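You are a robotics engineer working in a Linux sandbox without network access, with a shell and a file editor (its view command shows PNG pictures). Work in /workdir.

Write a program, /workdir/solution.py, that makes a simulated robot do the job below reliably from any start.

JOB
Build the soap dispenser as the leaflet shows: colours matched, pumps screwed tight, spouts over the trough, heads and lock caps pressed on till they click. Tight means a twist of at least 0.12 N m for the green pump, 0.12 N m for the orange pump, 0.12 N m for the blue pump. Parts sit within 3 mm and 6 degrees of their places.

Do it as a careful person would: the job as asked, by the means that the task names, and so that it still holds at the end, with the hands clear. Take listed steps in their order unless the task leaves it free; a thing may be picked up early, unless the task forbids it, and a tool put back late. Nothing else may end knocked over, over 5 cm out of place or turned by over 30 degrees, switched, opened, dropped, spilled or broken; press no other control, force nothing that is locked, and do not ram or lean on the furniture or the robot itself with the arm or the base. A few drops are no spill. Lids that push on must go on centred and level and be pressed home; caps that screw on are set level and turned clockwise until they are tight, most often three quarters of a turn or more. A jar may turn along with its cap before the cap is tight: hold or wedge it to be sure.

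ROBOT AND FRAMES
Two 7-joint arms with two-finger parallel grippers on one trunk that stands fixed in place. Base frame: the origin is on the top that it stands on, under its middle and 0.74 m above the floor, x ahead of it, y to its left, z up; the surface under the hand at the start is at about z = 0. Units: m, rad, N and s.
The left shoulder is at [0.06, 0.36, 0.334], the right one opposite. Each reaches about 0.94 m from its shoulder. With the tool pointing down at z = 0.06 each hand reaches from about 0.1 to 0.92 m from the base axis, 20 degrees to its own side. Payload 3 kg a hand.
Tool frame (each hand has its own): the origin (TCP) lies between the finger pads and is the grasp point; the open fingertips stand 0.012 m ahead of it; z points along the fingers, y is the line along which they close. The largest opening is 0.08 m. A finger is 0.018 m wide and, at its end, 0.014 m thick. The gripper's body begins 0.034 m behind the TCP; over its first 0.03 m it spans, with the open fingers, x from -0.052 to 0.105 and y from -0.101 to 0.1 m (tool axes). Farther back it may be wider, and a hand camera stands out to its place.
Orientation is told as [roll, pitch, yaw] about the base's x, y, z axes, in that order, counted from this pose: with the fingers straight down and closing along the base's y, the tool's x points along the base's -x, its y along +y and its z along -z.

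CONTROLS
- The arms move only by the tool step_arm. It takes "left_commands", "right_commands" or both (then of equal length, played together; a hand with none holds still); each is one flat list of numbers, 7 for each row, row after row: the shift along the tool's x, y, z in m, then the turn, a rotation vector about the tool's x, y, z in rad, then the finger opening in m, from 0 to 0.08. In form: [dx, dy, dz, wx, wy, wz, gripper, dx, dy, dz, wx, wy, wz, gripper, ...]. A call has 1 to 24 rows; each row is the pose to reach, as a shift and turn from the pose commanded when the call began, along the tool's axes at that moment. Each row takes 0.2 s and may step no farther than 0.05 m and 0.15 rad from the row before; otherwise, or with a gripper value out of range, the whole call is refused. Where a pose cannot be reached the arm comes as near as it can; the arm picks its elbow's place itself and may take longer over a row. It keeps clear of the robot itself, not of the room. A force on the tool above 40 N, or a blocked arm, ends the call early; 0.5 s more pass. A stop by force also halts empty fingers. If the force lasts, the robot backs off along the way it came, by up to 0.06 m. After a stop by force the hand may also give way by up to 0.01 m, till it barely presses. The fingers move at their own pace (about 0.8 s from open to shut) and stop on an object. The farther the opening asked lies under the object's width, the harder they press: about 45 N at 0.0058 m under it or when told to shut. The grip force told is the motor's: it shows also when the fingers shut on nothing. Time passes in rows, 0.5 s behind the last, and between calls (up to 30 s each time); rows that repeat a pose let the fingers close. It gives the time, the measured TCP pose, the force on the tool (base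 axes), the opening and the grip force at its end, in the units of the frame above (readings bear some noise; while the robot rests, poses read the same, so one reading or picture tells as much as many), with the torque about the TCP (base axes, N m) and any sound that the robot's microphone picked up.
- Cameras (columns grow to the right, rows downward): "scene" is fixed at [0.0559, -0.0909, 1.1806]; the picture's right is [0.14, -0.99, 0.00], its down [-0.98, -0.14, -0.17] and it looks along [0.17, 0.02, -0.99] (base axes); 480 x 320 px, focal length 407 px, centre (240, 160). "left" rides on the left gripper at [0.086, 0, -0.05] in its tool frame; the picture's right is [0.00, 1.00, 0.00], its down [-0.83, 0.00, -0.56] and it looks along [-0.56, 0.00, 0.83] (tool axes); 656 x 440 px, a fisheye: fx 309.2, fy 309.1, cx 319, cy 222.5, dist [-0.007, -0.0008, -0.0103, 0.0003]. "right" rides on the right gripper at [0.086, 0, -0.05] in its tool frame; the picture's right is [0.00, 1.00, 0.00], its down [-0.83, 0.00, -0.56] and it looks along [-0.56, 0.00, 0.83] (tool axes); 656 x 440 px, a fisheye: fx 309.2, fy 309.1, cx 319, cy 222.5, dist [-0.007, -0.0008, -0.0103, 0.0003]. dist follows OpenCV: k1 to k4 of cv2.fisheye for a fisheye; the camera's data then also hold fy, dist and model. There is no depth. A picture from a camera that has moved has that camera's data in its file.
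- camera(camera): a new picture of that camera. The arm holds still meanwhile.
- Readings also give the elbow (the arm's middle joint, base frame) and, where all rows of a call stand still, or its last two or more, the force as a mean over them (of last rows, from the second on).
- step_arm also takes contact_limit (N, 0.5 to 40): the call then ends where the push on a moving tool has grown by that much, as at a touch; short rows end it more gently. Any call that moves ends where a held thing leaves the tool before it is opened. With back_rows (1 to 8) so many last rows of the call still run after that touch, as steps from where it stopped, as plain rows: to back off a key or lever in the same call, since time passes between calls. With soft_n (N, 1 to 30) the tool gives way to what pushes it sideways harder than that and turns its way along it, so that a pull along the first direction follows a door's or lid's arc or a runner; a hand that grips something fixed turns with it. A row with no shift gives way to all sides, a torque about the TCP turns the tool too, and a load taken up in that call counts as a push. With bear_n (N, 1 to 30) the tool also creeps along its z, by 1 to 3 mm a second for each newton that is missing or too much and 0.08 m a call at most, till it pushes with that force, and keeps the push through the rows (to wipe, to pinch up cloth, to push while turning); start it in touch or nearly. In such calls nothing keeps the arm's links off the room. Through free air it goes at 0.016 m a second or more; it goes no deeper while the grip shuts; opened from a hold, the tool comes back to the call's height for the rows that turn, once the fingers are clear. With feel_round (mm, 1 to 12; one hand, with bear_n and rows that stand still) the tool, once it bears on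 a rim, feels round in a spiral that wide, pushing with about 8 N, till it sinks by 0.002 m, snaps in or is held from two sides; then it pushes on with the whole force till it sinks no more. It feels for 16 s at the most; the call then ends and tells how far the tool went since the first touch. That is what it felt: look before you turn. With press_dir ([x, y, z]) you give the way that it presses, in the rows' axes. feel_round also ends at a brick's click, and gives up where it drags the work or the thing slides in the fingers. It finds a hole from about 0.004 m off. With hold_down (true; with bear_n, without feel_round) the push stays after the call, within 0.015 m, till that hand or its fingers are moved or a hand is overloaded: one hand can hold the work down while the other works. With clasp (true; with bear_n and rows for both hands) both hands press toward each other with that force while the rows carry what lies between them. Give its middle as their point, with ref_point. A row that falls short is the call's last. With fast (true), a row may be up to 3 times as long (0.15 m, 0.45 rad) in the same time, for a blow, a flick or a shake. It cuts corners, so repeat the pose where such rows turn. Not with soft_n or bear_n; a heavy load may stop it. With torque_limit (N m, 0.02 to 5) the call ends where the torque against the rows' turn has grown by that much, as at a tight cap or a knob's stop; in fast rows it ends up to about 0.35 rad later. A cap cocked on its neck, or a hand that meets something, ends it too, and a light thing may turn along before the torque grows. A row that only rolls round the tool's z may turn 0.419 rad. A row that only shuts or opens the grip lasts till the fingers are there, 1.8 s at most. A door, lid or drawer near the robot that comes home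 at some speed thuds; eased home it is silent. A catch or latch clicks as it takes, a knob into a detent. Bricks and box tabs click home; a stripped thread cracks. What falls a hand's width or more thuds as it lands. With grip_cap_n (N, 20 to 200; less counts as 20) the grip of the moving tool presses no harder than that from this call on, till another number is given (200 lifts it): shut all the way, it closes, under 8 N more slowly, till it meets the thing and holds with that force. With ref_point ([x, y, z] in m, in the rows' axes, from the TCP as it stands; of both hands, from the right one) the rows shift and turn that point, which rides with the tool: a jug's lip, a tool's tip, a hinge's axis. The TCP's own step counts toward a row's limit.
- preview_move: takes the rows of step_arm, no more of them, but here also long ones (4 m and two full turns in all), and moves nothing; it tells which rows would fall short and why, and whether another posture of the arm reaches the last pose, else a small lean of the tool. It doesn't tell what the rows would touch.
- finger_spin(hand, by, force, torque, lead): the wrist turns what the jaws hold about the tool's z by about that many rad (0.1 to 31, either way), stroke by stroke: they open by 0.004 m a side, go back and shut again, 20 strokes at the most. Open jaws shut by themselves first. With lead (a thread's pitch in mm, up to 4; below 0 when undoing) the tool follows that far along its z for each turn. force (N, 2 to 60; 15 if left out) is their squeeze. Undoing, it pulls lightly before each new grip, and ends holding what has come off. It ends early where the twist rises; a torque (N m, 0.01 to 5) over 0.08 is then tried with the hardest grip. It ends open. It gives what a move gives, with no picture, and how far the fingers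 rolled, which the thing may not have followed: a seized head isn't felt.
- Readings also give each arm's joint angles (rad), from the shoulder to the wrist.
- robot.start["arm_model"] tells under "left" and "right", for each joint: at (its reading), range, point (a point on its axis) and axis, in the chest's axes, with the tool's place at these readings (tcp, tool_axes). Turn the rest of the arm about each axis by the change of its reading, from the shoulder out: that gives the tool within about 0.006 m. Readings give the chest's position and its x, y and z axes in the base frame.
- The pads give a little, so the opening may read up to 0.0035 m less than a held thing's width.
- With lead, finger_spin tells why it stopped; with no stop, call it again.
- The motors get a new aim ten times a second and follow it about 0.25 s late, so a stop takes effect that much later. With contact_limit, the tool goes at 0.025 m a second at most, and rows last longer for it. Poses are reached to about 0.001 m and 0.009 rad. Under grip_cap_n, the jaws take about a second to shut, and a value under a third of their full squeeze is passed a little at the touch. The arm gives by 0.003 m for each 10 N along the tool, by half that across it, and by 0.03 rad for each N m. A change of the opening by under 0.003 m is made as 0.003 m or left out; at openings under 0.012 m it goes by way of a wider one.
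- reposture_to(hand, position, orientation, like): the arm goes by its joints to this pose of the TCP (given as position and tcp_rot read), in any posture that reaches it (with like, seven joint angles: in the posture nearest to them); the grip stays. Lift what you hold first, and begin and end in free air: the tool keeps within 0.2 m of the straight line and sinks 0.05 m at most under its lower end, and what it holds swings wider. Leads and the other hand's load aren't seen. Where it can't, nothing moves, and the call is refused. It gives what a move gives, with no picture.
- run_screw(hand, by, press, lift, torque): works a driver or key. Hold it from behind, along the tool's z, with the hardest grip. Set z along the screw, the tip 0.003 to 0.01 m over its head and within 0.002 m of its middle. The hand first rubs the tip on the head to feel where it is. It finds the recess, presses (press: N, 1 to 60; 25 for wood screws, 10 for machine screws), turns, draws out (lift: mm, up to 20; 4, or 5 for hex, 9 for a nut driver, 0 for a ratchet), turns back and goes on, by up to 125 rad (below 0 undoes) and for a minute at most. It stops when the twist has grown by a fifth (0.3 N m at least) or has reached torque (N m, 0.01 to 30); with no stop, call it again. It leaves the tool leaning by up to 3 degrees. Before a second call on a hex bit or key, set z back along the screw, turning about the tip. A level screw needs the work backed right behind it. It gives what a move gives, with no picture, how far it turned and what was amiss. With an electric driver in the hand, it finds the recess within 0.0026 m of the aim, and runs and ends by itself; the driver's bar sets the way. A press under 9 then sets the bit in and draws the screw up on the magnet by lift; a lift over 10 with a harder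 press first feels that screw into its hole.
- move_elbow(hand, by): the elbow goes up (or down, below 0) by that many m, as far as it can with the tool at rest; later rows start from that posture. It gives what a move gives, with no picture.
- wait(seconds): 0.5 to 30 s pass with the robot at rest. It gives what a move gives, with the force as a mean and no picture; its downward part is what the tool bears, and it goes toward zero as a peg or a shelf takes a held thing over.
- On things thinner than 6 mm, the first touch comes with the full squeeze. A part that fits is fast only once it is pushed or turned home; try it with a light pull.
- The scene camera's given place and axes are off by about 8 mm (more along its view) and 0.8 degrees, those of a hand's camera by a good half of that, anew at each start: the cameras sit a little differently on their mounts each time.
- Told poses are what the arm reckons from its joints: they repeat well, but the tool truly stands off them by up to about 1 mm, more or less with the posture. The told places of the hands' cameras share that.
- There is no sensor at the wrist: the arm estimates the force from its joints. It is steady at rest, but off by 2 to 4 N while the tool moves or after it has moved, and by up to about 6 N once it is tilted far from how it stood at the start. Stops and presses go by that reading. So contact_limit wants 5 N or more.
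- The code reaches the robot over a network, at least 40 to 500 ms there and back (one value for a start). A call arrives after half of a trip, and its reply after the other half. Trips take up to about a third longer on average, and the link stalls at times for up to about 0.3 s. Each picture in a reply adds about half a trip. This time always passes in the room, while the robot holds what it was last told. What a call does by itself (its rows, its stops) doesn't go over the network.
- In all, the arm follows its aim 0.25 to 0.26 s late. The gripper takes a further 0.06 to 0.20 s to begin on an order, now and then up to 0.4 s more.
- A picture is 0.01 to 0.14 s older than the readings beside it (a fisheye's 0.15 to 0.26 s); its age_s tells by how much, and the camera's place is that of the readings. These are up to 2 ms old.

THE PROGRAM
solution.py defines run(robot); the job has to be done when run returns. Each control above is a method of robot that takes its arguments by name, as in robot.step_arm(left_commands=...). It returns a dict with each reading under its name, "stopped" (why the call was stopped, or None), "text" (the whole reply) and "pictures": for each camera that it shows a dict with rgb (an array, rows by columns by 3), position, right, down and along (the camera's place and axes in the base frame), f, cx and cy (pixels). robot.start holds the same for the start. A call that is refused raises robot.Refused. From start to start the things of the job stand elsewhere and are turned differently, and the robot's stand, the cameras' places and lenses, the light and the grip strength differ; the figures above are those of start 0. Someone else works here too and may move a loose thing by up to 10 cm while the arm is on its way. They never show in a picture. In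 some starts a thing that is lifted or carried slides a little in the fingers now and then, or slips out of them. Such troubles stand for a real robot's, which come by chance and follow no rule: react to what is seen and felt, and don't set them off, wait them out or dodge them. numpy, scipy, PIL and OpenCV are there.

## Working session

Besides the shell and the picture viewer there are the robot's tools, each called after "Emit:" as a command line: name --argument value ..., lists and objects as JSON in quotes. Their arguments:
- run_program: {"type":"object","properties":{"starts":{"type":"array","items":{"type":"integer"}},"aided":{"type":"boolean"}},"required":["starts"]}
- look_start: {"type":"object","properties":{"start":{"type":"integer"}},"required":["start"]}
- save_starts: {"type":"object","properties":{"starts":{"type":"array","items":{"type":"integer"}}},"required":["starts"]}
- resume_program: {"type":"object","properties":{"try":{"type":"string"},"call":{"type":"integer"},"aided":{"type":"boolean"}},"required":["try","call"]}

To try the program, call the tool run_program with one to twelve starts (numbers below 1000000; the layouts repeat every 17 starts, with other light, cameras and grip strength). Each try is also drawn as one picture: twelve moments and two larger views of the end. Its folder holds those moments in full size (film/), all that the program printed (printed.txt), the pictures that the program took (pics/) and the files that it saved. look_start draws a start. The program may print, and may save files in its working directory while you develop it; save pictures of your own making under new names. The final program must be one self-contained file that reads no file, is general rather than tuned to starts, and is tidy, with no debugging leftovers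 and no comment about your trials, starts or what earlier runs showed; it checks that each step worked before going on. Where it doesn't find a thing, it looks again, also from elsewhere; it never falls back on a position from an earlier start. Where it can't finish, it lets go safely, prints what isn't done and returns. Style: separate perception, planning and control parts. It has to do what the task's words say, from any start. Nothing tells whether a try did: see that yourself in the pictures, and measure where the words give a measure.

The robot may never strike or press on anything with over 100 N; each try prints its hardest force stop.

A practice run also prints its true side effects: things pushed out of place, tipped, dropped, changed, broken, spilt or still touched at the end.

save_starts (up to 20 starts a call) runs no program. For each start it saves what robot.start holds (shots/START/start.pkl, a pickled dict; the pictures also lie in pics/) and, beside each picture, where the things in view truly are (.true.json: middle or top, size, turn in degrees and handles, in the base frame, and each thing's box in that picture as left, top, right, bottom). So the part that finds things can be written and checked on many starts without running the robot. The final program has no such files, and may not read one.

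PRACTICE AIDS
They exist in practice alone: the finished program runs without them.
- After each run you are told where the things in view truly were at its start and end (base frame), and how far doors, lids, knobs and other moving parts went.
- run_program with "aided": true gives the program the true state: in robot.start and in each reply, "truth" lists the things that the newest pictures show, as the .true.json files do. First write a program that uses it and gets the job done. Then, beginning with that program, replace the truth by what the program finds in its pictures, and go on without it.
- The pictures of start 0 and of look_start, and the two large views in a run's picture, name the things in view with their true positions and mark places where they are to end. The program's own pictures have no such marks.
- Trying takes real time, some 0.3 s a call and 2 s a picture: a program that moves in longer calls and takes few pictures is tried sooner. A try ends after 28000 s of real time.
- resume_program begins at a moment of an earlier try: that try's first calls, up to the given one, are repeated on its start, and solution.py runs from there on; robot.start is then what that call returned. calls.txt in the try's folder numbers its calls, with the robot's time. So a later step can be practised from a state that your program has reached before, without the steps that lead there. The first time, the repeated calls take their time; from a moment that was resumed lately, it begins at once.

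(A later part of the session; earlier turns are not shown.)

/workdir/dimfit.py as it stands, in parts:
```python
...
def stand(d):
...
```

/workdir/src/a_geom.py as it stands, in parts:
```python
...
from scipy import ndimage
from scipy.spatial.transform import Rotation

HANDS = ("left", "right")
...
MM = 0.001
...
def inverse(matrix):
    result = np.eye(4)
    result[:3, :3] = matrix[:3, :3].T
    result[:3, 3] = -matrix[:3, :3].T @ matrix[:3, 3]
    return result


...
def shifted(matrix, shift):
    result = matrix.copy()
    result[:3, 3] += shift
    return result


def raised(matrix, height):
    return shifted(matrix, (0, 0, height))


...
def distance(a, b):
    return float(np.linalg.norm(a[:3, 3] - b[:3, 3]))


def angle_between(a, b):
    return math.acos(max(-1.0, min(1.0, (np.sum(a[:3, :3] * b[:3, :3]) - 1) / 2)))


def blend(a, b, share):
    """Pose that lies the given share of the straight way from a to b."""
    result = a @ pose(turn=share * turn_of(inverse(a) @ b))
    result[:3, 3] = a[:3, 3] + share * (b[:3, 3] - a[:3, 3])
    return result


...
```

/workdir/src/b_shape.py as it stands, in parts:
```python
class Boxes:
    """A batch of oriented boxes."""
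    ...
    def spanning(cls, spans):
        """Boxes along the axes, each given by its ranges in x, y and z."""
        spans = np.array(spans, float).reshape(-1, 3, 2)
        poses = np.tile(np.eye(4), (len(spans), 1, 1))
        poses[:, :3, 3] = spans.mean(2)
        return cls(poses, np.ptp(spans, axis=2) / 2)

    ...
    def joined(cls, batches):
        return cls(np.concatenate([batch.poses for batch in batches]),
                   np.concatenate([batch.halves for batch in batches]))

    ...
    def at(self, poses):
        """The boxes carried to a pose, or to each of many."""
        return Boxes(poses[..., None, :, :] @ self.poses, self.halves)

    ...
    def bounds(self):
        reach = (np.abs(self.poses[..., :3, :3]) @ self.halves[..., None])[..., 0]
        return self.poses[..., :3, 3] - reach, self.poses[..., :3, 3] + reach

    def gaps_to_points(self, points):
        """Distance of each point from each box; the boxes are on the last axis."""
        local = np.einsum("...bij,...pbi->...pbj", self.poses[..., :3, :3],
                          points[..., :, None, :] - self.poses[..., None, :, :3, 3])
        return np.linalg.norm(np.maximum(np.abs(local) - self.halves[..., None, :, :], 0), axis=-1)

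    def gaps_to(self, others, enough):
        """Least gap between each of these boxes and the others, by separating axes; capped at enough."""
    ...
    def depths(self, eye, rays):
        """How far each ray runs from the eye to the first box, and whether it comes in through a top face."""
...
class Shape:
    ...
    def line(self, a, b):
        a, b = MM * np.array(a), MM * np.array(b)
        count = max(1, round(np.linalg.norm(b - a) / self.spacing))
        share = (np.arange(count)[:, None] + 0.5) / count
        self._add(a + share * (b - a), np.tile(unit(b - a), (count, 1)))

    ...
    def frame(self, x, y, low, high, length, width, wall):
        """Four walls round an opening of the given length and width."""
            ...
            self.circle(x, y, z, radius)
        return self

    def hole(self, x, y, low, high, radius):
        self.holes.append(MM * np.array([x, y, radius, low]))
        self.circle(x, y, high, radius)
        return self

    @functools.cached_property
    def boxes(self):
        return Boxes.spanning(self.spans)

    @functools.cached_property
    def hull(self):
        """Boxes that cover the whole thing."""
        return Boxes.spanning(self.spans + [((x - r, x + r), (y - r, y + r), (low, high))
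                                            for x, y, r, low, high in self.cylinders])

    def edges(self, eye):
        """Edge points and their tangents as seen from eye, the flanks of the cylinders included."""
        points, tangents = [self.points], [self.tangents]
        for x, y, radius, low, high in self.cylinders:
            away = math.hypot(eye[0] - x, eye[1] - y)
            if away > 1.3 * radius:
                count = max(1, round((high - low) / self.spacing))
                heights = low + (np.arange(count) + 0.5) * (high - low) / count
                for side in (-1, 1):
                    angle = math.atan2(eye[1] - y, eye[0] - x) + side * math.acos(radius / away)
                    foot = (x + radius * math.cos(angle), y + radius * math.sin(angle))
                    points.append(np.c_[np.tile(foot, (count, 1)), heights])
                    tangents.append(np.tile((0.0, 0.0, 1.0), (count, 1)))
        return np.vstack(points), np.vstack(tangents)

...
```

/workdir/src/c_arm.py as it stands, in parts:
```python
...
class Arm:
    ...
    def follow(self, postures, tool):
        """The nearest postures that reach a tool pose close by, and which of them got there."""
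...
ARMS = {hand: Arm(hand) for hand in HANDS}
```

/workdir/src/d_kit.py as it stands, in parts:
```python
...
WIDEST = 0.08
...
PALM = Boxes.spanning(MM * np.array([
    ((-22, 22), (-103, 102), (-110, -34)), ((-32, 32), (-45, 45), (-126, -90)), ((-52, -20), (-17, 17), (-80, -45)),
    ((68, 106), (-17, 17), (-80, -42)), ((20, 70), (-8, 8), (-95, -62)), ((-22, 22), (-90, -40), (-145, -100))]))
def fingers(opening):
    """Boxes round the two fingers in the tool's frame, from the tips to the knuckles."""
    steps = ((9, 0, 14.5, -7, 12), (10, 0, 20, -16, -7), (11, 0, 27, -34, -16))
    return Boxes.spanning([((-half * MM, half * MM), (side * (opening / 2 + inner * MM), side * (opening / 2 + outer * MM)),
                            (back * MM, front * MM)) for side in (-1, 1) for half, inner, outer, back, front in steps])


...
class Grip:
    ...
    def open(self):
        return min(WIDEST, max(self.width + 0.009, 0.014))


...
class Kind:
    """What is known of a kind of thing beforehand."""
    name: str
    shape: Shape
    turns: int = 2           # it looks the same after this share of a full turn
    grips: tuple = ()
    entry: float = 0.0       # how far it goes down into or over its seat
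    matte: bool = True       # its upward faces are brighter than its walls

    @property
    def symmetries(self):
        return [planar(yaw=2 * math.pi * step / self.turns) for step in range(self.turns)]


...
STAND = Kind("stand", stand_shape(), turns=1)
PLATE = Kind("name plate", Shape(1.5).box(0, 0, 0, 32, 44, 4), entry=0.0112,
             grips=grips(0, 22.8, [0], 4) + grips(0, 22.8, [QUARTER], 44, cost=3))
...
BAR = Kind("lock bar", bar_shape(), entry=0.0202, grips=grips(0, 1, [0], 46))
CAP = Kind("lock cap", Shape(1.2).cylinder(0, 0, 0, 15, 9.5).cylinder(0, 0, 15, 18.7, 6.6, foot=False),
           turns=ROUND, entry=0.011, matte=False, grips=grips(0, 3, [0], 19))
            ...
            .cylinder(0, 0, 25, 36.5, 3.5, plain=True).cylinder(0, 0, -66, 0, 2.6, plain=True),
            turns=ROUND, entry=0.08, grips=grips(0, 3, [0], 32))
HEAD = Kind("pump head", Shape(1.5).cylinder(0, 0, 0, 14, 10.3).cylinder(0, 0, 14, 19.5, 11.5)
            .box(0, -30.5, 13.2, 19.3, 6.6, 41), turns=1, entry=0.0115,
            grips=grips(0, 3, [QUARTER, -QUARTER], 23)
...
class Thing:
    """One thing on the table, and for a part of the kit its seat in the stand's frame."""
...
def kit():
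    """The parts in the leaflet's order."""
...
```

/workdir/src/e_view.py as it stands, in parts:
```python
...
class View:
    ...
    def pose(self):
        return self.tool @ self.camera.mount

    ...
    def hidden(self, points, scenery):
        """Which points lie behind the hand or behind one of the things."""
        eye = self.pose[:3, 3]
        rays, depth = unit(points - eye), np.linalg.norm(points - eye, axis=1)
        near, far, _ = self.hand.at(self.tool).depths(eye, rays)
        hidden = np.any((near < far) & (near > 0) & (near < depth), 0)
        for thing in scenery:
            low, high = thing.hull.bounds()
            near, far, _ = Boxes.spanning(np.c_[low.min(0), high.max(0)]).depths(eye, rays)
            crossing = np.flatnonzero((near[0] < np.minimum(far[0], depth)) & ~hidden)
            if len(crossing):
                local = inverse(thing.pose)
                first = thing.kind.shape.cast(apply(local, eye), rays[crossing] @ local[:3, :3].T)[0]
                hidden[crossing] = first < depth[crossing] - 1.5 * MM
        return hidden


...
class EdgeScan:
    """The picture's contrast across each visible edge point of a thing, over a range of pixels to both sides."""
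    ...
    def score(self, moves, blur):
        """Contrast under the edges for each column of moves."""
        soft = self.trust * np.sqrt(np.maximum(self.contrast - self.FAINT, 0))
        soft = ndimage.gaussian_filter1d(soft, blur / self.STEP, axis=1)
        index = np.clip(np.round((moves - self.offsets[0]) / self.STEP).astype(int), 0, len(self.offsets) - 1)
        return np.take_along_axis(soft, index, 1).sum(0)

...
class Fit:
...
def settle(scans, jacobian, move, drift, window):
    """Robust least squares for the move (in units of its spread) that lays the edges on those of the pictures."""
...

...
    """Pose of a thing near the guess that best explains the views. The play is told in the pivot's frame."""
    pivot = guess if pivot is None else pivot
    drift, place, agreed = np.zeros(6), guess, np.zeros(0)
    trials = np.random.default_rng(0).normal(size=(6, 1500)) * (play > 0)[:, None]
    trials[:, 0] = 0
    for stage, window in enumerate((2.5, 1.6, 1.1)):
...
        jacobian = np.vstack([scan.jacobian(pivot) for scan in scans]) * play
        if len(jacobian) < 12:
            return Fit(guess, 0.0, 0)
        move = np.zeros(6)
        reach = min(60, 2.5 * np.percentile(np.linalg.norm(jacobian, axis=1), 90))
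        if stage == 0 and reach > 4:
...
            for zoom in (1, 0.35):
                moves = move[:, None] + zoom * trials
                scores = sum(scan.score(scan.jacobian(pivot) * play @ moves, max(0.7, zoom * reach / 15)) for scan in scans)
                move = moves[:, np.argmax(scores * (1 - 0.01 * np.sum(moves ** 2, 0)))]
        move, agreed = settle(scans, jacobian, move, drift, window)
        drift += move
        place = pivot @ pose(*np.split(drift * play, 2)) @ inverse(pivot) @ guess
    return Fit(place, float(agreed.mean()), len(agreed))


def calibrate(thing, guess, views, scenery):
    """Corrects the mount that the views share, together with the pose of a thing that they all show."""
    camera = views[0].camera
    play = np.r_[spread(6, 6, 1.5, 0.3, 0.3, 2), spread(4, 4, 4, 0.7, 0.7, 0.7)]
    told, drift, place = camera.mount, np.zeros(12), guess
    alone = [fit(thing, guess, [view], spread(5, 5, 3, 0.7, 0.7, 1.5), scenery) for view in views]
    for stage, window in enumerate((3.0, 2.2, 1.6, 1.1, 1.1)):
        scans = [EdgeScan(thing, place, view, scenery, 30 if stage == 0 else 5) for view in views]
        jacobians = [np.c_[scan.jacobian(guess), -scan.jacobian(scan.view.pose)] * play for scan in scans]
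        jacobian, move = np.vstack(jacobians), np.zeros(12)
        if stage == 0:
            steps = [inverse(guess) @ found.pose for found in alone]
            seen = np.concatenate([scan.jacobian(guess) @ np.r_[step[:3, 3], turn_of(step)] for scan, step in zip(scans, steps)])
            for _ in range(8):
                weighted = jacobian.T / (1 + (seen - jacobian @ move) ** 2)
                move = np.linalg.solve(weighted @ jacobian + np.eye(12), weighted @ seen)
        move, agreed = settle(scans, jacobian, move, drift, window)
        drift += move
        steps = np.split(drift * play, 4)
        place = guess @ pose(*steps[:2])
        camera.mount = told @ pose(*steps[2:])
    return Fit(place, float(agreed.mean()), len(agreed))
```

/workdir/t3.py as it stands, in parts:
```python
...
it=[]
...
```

View /workdir/pics/a.png

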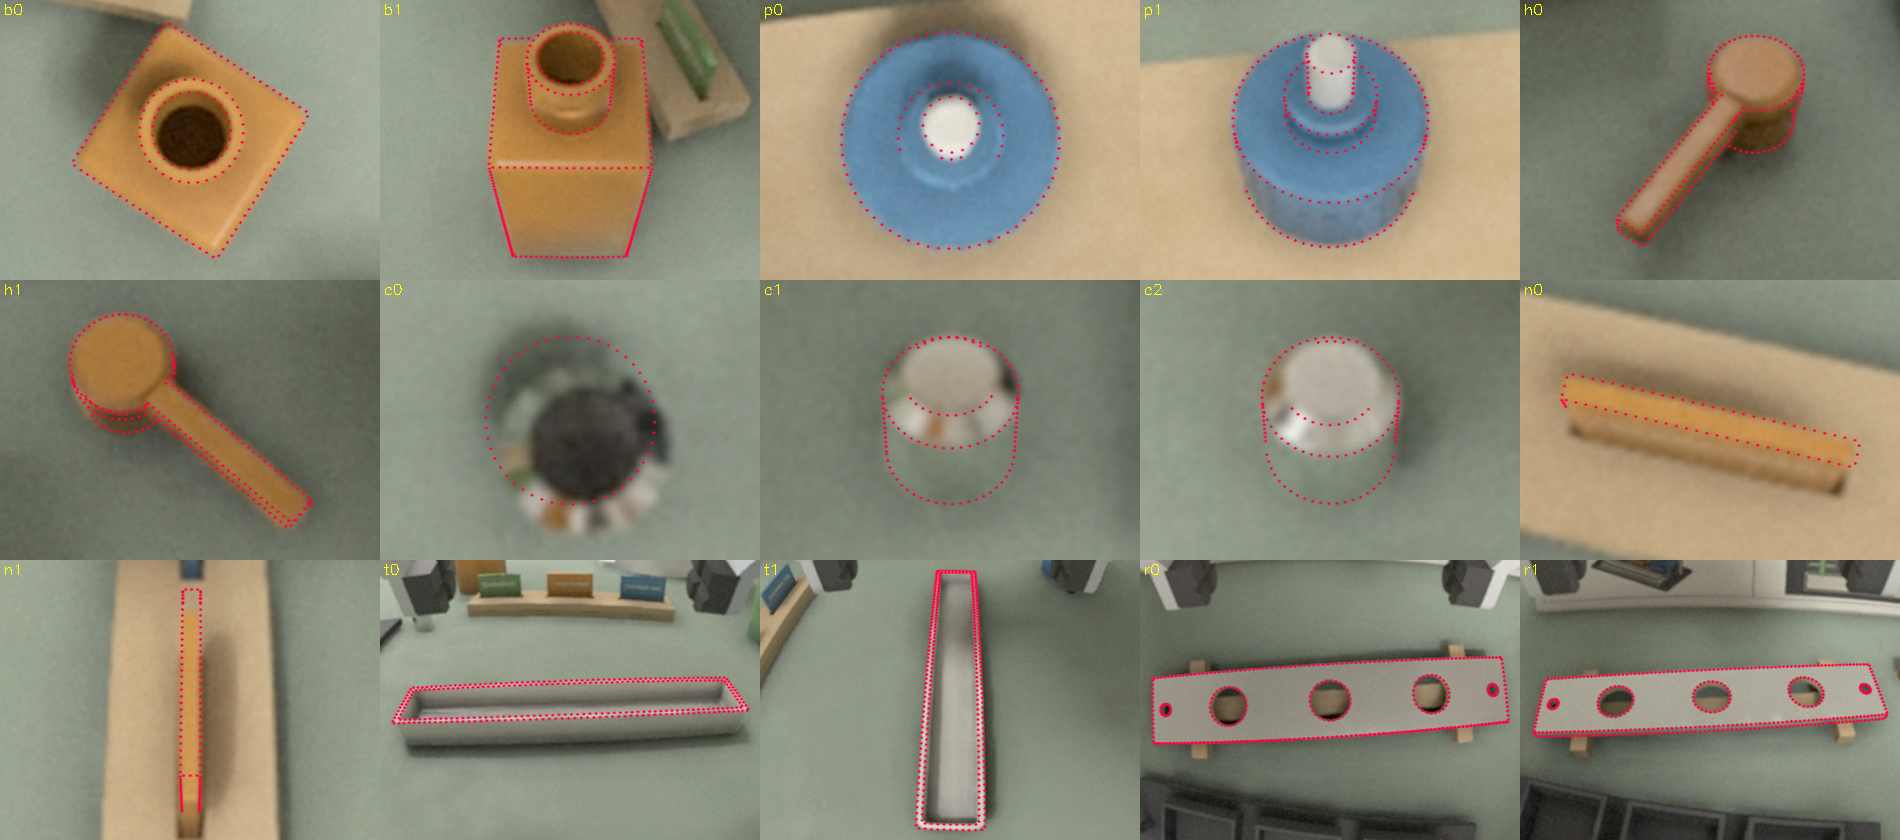

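```bash
cd /workdir; python - <<'EOF'
s=open('src/e_view.py').read()
a=s.index("def fit(thing"); b=s.index("def calibrate(")
s=s[:a]+'''def search(scans, jacobians, reach):
    """The move (in units of its spread) with the most contrast under the edges: at random, then axis by axis."""
    def best_of(moves, blur):
        scores = sum(scan.score(jacobian @ moves, max(0.7, blur)) for scan, jacobian in zip(scans, jacobians))
        return moves[:, np.argmax(scores - 0.15 * np.sum(moves ** 2, 0))]

    trials = np.c_[np.zeros(6), np.random.default_rng(0).normal(size=(6, 1200))]
    move = best_of(trials, reach / 15)
    move = best_of(move[:, None] + 0.3 * trials, reach / 40)
    for axis in (0, 1, 2, 3, 4, 5) * 2:
        moves = np.tile(move[:, None], 122)
        moves[axis, 1:] = np.linspace(-3, 3, 121)
        move = best_of(moves, 0.7)
    return move


def fit(thing, guess, views, play, scenery=(), pivot=None):
    """Pose of a thing near the guess that best explains the views. The play is told in the pivot's frame."""
    pivot = guess if pivot is None else pivot
    drift, place = np.zeros(6), guess
    for stage, window in enumerate((2.0, 1.6, 1.1)):
        scans = [EdgeScan(thing, place, view, scenery, 4) for view in views]
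        jacobians = [scan.jacobian(pivot) * play for scan in scans]
        jacobian, move = np.vstack(jacobians), np.zeros(6)
        if len(jacobian) < 12:
            return Fit(guess, 0.0, 0)
        reach = min(60, 2.8 * np.linalg.norm(jacobian, axis=1).max())
        if stage == 0 and reach > 4:
            scans = [EdgeScan(thing, place, view, scenery, reach) for view in views]
            move = search(scans, jacobians, reach)
        move, agreed = settle(scans, jacobian, move, drift, window)
        drift += move
        place = pivot @ pose(*np.split(drift * play, 2)) @ inverse(pivot) @ guess
    return Fit(place, float(agreed.mean()), len(agreed))


'''+s[b:]
open('src/e_view.py','w').write(s)
s=open('src/b_shape.py').read()
s=s.replace("""        count = max(1, round(np.linalg.norm(b - a) / self.spacing))
        share = (np.arange(count)[:, None] + 0.5) / count
""","""        count = max(3, round(np.linalg.norm(b - a) / self.spacing))
        share = (np.arange(count)[:, None] + 1) / (count + 1)
""")
open('src/b_shape.py','w').write(s)
s=open('src/d_kit.py').read()
s=s.replace("18.7, 6.6, foot=False)","18.7, 6.6, foot=False, plain=True)")
open('src/d_kit.py','w').write(s)
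EOF
python t3.py | grep -E '^(n|c|h)'
cat > src/g_plan.py <<'EOF'
# ======================================================================================
# Planning: free space, postures, paths and transfers
# ======================================================================================

# Balls that cover the arm: link, centre in the link's frame, radius (mm).
BALLS = np.array([
    (0, 0, 0, 60, 85), (0, -60, 0, 50, 85), (0, 0, 0, 140, 68), (1, 0, 0, -130, 65), (1, 0, -30, -60, 65),
    (1, 0, -70, 0, 64), (1, 0, 0, 0, 64), (2, 0, 0, 70, 64), (2, 0, -60, 35, 62), (2, 0, -120, 0, 62),
    (2, 0, -180, 0, 62), (3, 0, 0, -90, 60), (3, 40, 25, -45, 58), (3, 83, 55, 0, 58), (4, 0, 0, 0, 58),
    (4, 0, 0, 55, 58), (4, -40, 45, 25, 58), (4, -83, 95, 0, 60), (5, 0, 0, -230, 60), (5, 0, 40, -180, 50),
    (5, 0, 75, -130, 38), (5, 0, 85, -75, 40), (5, 0, 80, 0, 54), (5, 0, 30, 0, 54), (6, 0, 0, 0, 54),
    (6, 45, 0, 0, 50), (6, 88, 35, 0, 50), (6, 88, -12, 0, 50), (7, 0, 0, 70, 48)])
BALL_LINKS, BALL_CENTRES, BALL_RADII = BALLS[:, 0], MM * BALLS[:, 1:4], MM * BALLS[:, 4]
TRUNK_BALLS, MOVING_BALLS, WRIST_BALLS, ARM_BALLS = slice(0, 10), slice(5, None), slice(20, None), slice(0, 21)

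ROBOT_FITTINGS = Boxes.spanning(
    [((-0.09, 0.135), (side * 0.26, side * 0.46), (0, 0.02)) for side in (-1, 1)]
    + [((-0.055, 0.055), (-0.055, 0.055), (0, 0.06)), ((-0.07, 0.055), (-0.035, 0.035), (0, 0.11)),
       ((-0.2, -0.005), (-0.035, 0.035), (0, 1.2))])
TABLE = Boxes.spanning([((-2, 2), (-2, 2), (-1, 0))])

FINGER_GAP = 0.0008     # least room at work: for the fingers,
PALM_GAP = 0.004        # for the rest of the hand,
LINK_GAP = 0.02         # and for the arm
TRAVEL_GAP = 0.025      # room wanted round the hand and its load on the way
JOINT_SLACK = 0.05
READY = np.array([0, -0.5, 0, -1.9, 0, 1.4, math.pi / 4])


def ball_centres(frames):
    links = frames[..., BALL_LINKS, :3, :]
    return (links[..., :3] @ BALL_CENTRES[:, :, None])[..., 0] + links[..., 3]


class World:
    """Everything that is known about the table, the things on it and the two arms."""

    def __init__(self):
        self.stand = Thing(STAND)
        self.parts = kit()
        self.fixtures = []
        self.room = Boxes.spanning([])
        self.postures = {}

    @property
    def things(self):
        return [thing for thing in [self.stand, *self.parts, *self.fixtures] if thing.pose is not None]

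    def besides(self, *things):
        return [thing for thing in self.things if thing not in things]

    def part(self, kind, colour=""):
        return next(part for part in self.parts if part.kind is kind and part.colour == colour)

    def move_stand(self, place):
        """Moves the stand, and with it the parts that sit on it."""
        step = place @ inverse(self.stand.pose)
        for thing in [self.stand] + [part for part in self.parts if part.seated]:
            thing.pose = step @ thing.pose


class Space:
    """The free space of one arm among the given things."""

    def __init__(self, world, hand, things):
        self.arm = ARMS[hand]
        self.posture = world.postures[hand]
        other = HANDS[hand == "left"]
        frames = ARMS[other].frames(world.postures[other])
        other_links = Boxes([pose(centre) for centre in ball_centres(frames)], 0.9 * BALL_RADII[:, None])
        room = [TABLE, ROBOT_FITTINGS, world.room, other_links, PALM.at(frames[-1]), fingers(WIDEST).at(frames[-1])]
        self.obstacles = Boxes.joined(room + [thing.hull for thing in things])
        self.outlines = Boxes.joined(room + [thing.kind.shape.outline.at(thing.pose) for thing in things])

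    def gap(self, boxes, tools, enough=TRAVEL_GAP):
        """Room round boxes that ride with the tool, at each of the tool's poses."""
        return boxes.at(np.asarray(tools)).gaps_to(self.obstacles, enough).min(-1)

    def lets_work(self, tools, opening):
        return self.gap(PALM, tools, 0.01).min() > PALM_GAP and self.gap(fingers(opening), tools, 0.003).min() > FINGER_GAP

    def arm_gap(self, frames, boxes):
        """Room to spare round the links, and between the arm and its own hand."""
        centres = ball_centres(frames)
        moving, radii = centres[..., MOVING_BALLS, :], BALL_RADII[MOVING_BALLS]
        low, high = self.outlines.bounds()
        cloud = moving.reshape(-1, 3)
        near = self.outlines[np.all((low < cloud.max(0) + 0.13) & (high > cloud.min(0) - 0.13), 1)]
        to_room = (near.gaps_to_points(moving).min(-1, initial=1) - radii).min(-1) - LINK_GAP
        to_hand = (boxes.at(frames[..., -1, :, :]).gaps_to_points(centres[..., ARM_BALLS, :]).min(-1)
                   - BALL_RADII[ARM_BALLS]).min(-1) - 0.008
        apart = np.linalg.norm(centres[..., WRIST_BALLS, None, :] - centres[..., None, TRUNK_BALLS, :], axis=-1)
        to_trunk = (apart - BALL_RADII[WRIST_BALLS, None] - BALL_RADII[TRUNK_BALLS]).min((-1, -2)) - 0.008
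        return np.minimum(to_room, np.minimum(to_hand, to_trunk) + 0.0)

    def strain(self, postures):
        """How awkward the postures are: near a joint's limit, stretched out or twisted."""
        slack = np.maximum(self.arm.slack(postures), 0.01)
        stretch = np.maximum(postures[..., 3] + 1.5, 0)
        return 0.04 / slack + 1.2 * stretch ** 2 + 0.08 * postures[..., 2] ** 2 + 0.08 * postures[..., 4] ** 2

    def course(self, tools, boxes=PALM, postures=None):
        """The easiest way for the arm to carry the tool through the poses: its cost and its posture at each."""
        tools = densely(tools)
        postures = self.arm.postures(tools[0]) if postures is None else postures
        postures = postures[self.arm.slack(postures) > JOINT_SLACK]
        postures = postures[np.argsort(self.strain(postures))]
        tracks = postures[::max(1, len(postures) // 40), None]
        for tool in tools[1:]:
            if len(tracks):
                postures, reached = self.arm.follow(tracks[:, -1], tool)
                good = reached & (self.arm.slack(postures) > JOINT_SLACK) & (postures[:, 3] < -0.55)
                good &= np.abs(postures - tracks[:, -1]).max(1) < 0.5
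                tracks = np.concatenate([tracks, postures[:, None]], 1)[good]
        costs = self.strain(tracks).max(1) + 0.05 * np.abs(tracks[:, -1] - self.posture).max(1)
        best = None
        for first in range(0, len(tracks), 8):
            some = np.argsort(costs)[first:first + 8]
            if best and costs[some[0]] > best[0]:
                break
            gaps = self.arm_gap(self.arm.frames(tracks[some]), boxes).min(1)
            for index, gap in zip(some, gaps):
                cost = costs[index] + 15 * max(0, 0.03 - gap)
                if gap > 0 and (not best or cost < best[0]):
                    best = cost, tracks[index]
        return best

    def path(self, goal, boxes):
        """Postures that lead by straight joint moves from the present one to the goal, or None."""
        ends = self.arm.frames(np.array([self.posture, goal]))
        end_gaps = 0.7 * self.gap(boxes, ends[:, -1]) - 0.001
        link_gap = min(0, self.arm_gap(ends, boxes).min() - 0.002)

        def free(postures):
            frames = self.arm.frames(postures)
            away = np.linalg.norm(frames[:, None, -1, :3, 3] - ends[:, -1, :3, 3], axis=2)
            wanted = np.minimum((end_gaps + 0.1 * away).min(1), TRAVEL_GAP - 0.001)
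            return (self.gap(boxes, frames[:, -1]) > wanted) & (self.arm_gap(frames, boxes) > link_gap)

        @functools.cache
        def linked(i, j):
            count = 2 + int(np.abs(nodes[i] - nodes[j]).sum() / 0.04)
            postures = np.linspace(nodes[i], nodes[j], count)
            return free(postures[count // 8::max(1, count // 4)]).all() and free(postures).all()

        nodes = np.array([self.posture, goal])
        if linked(0, 1):
            return [goal]
        random = np.random.default_rng(0)
        vias = self.posture + random.uniform(-0.3, 1.3, (300, 1)).clip(0, 1) * (goal - self.posture)
        vias += random.uniform(0, 1, (300, 1)) * (READY - vias) * (0.3, 1, 0.5, 1, 0.5, 1, 0.1)
        vias += random.uniform(0, 0.4, (300, 1)) * random.normal(size=(300, 7))
        vias = vias[self.arm.slack(vias) > 0.1]
        nodes = np.vstack([nodes, vias[free(vias)]])
        lengths = np.linalg.norm(nodes[:, None] - nodes, axis=2) + 0.3
        for _ in range(400):
            total, before = csgraph.dijkstra(lengths, indices=0, return_predecessors=True)
            if np.isinf(total[1]):
                break
            route = [1]
            while route[0]:
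                route.insert(0, before[route[0]])
            blocked = next((step for step in zip(route, route[1:]) if not linked(*sorted(step))), None)
            if blocked is None:
                return list(nodes[route[1:]])
            lengths[blocked] = lengths[blocked[::-1]] = 0
        return None


def densely(tools, step=0.02, turn=0.2):
    """The poses with more between them, on straight lines."""
    dense = [tools[0]]
    for a, b in zip(tools, tools[1:]):
        count = math.ceil(max(distance(a, b) / step, angle_between(a, b) / turn, 0.01))
        dense += [blend(a, b, share) for share in np.arange(1, count + 1) / count]
    return dense


def hand_boxes(opening, part=None, held=None):
    """Boxes round the hand and round the part that it holds, in the tool's frame."""
    return Boxes.joined([PALM, fingers(opening)] + ([part.kind.shape.hull.at(held)] if part else []))


@dataclass
class Visit:
    """How the hand comes to a part's place: the tool's poses from there outward, and the posture at the last."""
    place: np.ndarray
    tools: list
    posture: np.ndarray
    cost: float


@dataclass
class Transfer:
    hand: str
    grip: Grip
    take: Visit
    leave: Visit
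    cost: float


def ways_out(tool, rise):
    """Ways from a working pose into free air: straight up first, then on along the fingers or upward."""
    clear = raised(tool, rise + 0.006)
    back = -tool[:3, 2]
    for along, up in ((0.04, 0), (0.07, 0), (0, 0.05), (0.1, 0), (0.06, 0.06), (0, 0.1), (0.14, 0), (0.1, 0.08), (0.02, 0)):
        yield [tool, clear, shifted(clear, along * back + (0, 0, up))]


def visit(space, part, places, held, opening, rise):
    """The best visit to one of the places, for a part that lies at held in the tool's frame."""
    loaded = hand_boxes(opening, part, held)
    outer = Boxes.joined([loaded, fingers(WIDEST)])
    load = part.kind.shape.hull.at(held)
    best = None
    for place in places:
        tool = place @ inverse(held)
        if not space.lets_work([tool], opening) or not np.any(space.arm.slack(space.arm.postures(tool)) > JOINT_SLACK):
            continue
        options = []
        for tools in ways_out(tool, rise):
            room = space.gap(outer, tools[-1:])[0]
            if room > 0.008 and space.lets_work(densely(tools, 0.01), opening):
                if space.gap(load, densely(tools[1:], 0.01)[1:], 0.003).min() > 0.001:
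                    options.append((40 * (TRAVEL_GAP - room) + 0.01 * len(options), len(options), tools))
                    if room >= TRAVEL_GAP and len(options) > 2:
                        break
        crowding = 25 * (0.015 - space.gap(PALM, [tool], 0.015)[0]) + 100 * (0.003 - space.gap(fingers(opening), [tool], 0.003)[0])
        for cost, _, tools in sorted(options):
            if best and cost + crowding > best.cost:
                break
            course = space.course(tools, loaded)
            if course:
                cost += crowding + course[0]
                if not best or cost < best.cost:
                    best = Visit(place, tools, course[1][-1], cost)
                break
    return best


def alike(part, place):
    return [place @ turn for turn in part.kind.symmetries]


def transfer(world, part, start, goal, rise, things=None):
    """The cheapest way to carry the part from start to goal in one grip, or None."""
    things = world.besides(part) if things is None else things
    spaces = {hand: Space(world, hand, things) for hand in HANDS}
    best = None
    for grip in sorted(part.kind.grips, key=lambda grip: grip.cost):
        held = inverse(grip.tool)
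        if PALM.gaps_to(part.kind.shape.hull.at(held), 0.01).min() < PALM_GAP:
            continue
        for hand, space in spaces.items():
            if best and grip.cost + 0.2 > best.cost:
                return best
            take = visit(space, part, alike(part, start), held, grip.open, part.kind.lift)
            leave = take and visit(space, part, alike(part, goal), held, grip.open, rise)
            if leave and (not best or grip.cost + take.cost + leave.cost < best.cost):
                best = Transfer(hand, grip, take, leave, grip.cost + take.cost + leave.cost)
    return best
EOF
python - <<'EOF'
s=open('/workdir/src/b_shape.py').read()
s=s.replace('''    def edges(self, eye):''','''    @functools.cached_property
    def outline(self):
        """One box round the whole thing."""
        low, high = self.hull.bounds()
        return Boxes.spanning(np.c_[low.min(0), high.max(0)])

    def edges(self, eye):''')
s=s.replace('''        local = np.einsum("...bij,...pbi->...pbj", self.poses[..., :3, :3],
                          points[..., :, None, :] - self.poses[..., None, :, :3, 3])
        return np.linalg.norm(np.maximum(np.abs(local) - self.halves[..., None, :, :], 0), axis=-1)
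''','''        local = (points[..., None, :, :] - self.poses[..., None, :3, 3]) @ self.poses[..., :3, :3]
        return np.linalg.norm(np.maximum(np.abs(local) - self.halves[..., None, :], 0), axis=-1).swapaxes(-1, -2)
''')
open('/workdir/src/b_shape.py','w').write(s)
s=open('/workdir/src/e_view.py').read()
s=s.replace('''            low, high = thing.hull.bounds()
            near, far, _ = Boxes.spanning(np.c_[low.min(0), high.max(0)]).depths(eye, rays)
''','''            near, far, _ = thing.kind.shape.outline.at(thing.pose).depths(eye, rays)
''')
open('/workdir/src/e_view.py','w').write(s)
s=open('/workdir/src/d_kit.py').read()
s=s.replace("    matte: bool","    lift: float = 0.004      # how far it has to rise to come free of where it is kept\n    matte: bool")
s=s.replace("entry=0.0112,","entry=0.0112, lift=0.008,").replace("entry=0.08,","entry=0.08, lift=0.068,").replace("entry=0.0115,","entry=0.0115, lift=0.01,")
open('/workdir/src/d_kit.py','w').write(s)
s=open('/workdir/src/a_geom.py').read()
s=s.replace("from scipy.spatial","from scipy.sparse import csgraph\nfrom scipy.spatial")
open('/workdir/src/a_geom.py','w').write(s)
EOF
python ortho.py 6 7 8 9 10 11 12 13 14 15 16 >/dev/null; python -c "
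import cv2; a=cv2.imread('pics/a.png'); print(a.shape)"
```

```text
h0 [ 1.12 -1.08 -0.05] yaw -0.54 tilt 0.00 0.49 185 [-0.0753 -0.1729]
h1 [ 0.15 -1.01 -0.01] yaw 0.76 tilt 0.00 0.66 191 [-0.0782 -0.1814]
h2 [ 0.   -0.39  0.02] yaw 0.26 tilt 0.00 0.65 163 [-0.0806 -0.1731]
c0 [ 0.43  0.29 -0.06] yaw 1.72 tilt 0.00 0.81 85 [-0.082  -0.1575]
c1 [ 0.06  0.26 -0.03] yaw 1.72 tilt 0.00 0.86 140 [-0.0802 -0.1616]
c2 [ 0.13  0.1  -0.02] yaw 1.72 tilt 0.00 0.79 134 [-0.0808 -0.1581]
n0 [-0.13 -0.15 -0.05] yaw -0.79 tilt 0.00 0.87 68 [-0.0863 -0.1658]
n1 [-5.65 -0.03 -0.01] yaw -0.28 tilt 0.00 0.78 108 [-0.0851 -0.1668]
n2 [-0.25 -0.08 -0.16] yaw -0.16 tilt 0.00 0.7 100 [-0.0819 -0.164 ]
n3 [ 0.36  0.91 -0.11] yaw -1.19 tilt 0.00 0.77 100 [-0.0817 -0.1632]
(1432, 1929, 3)
```

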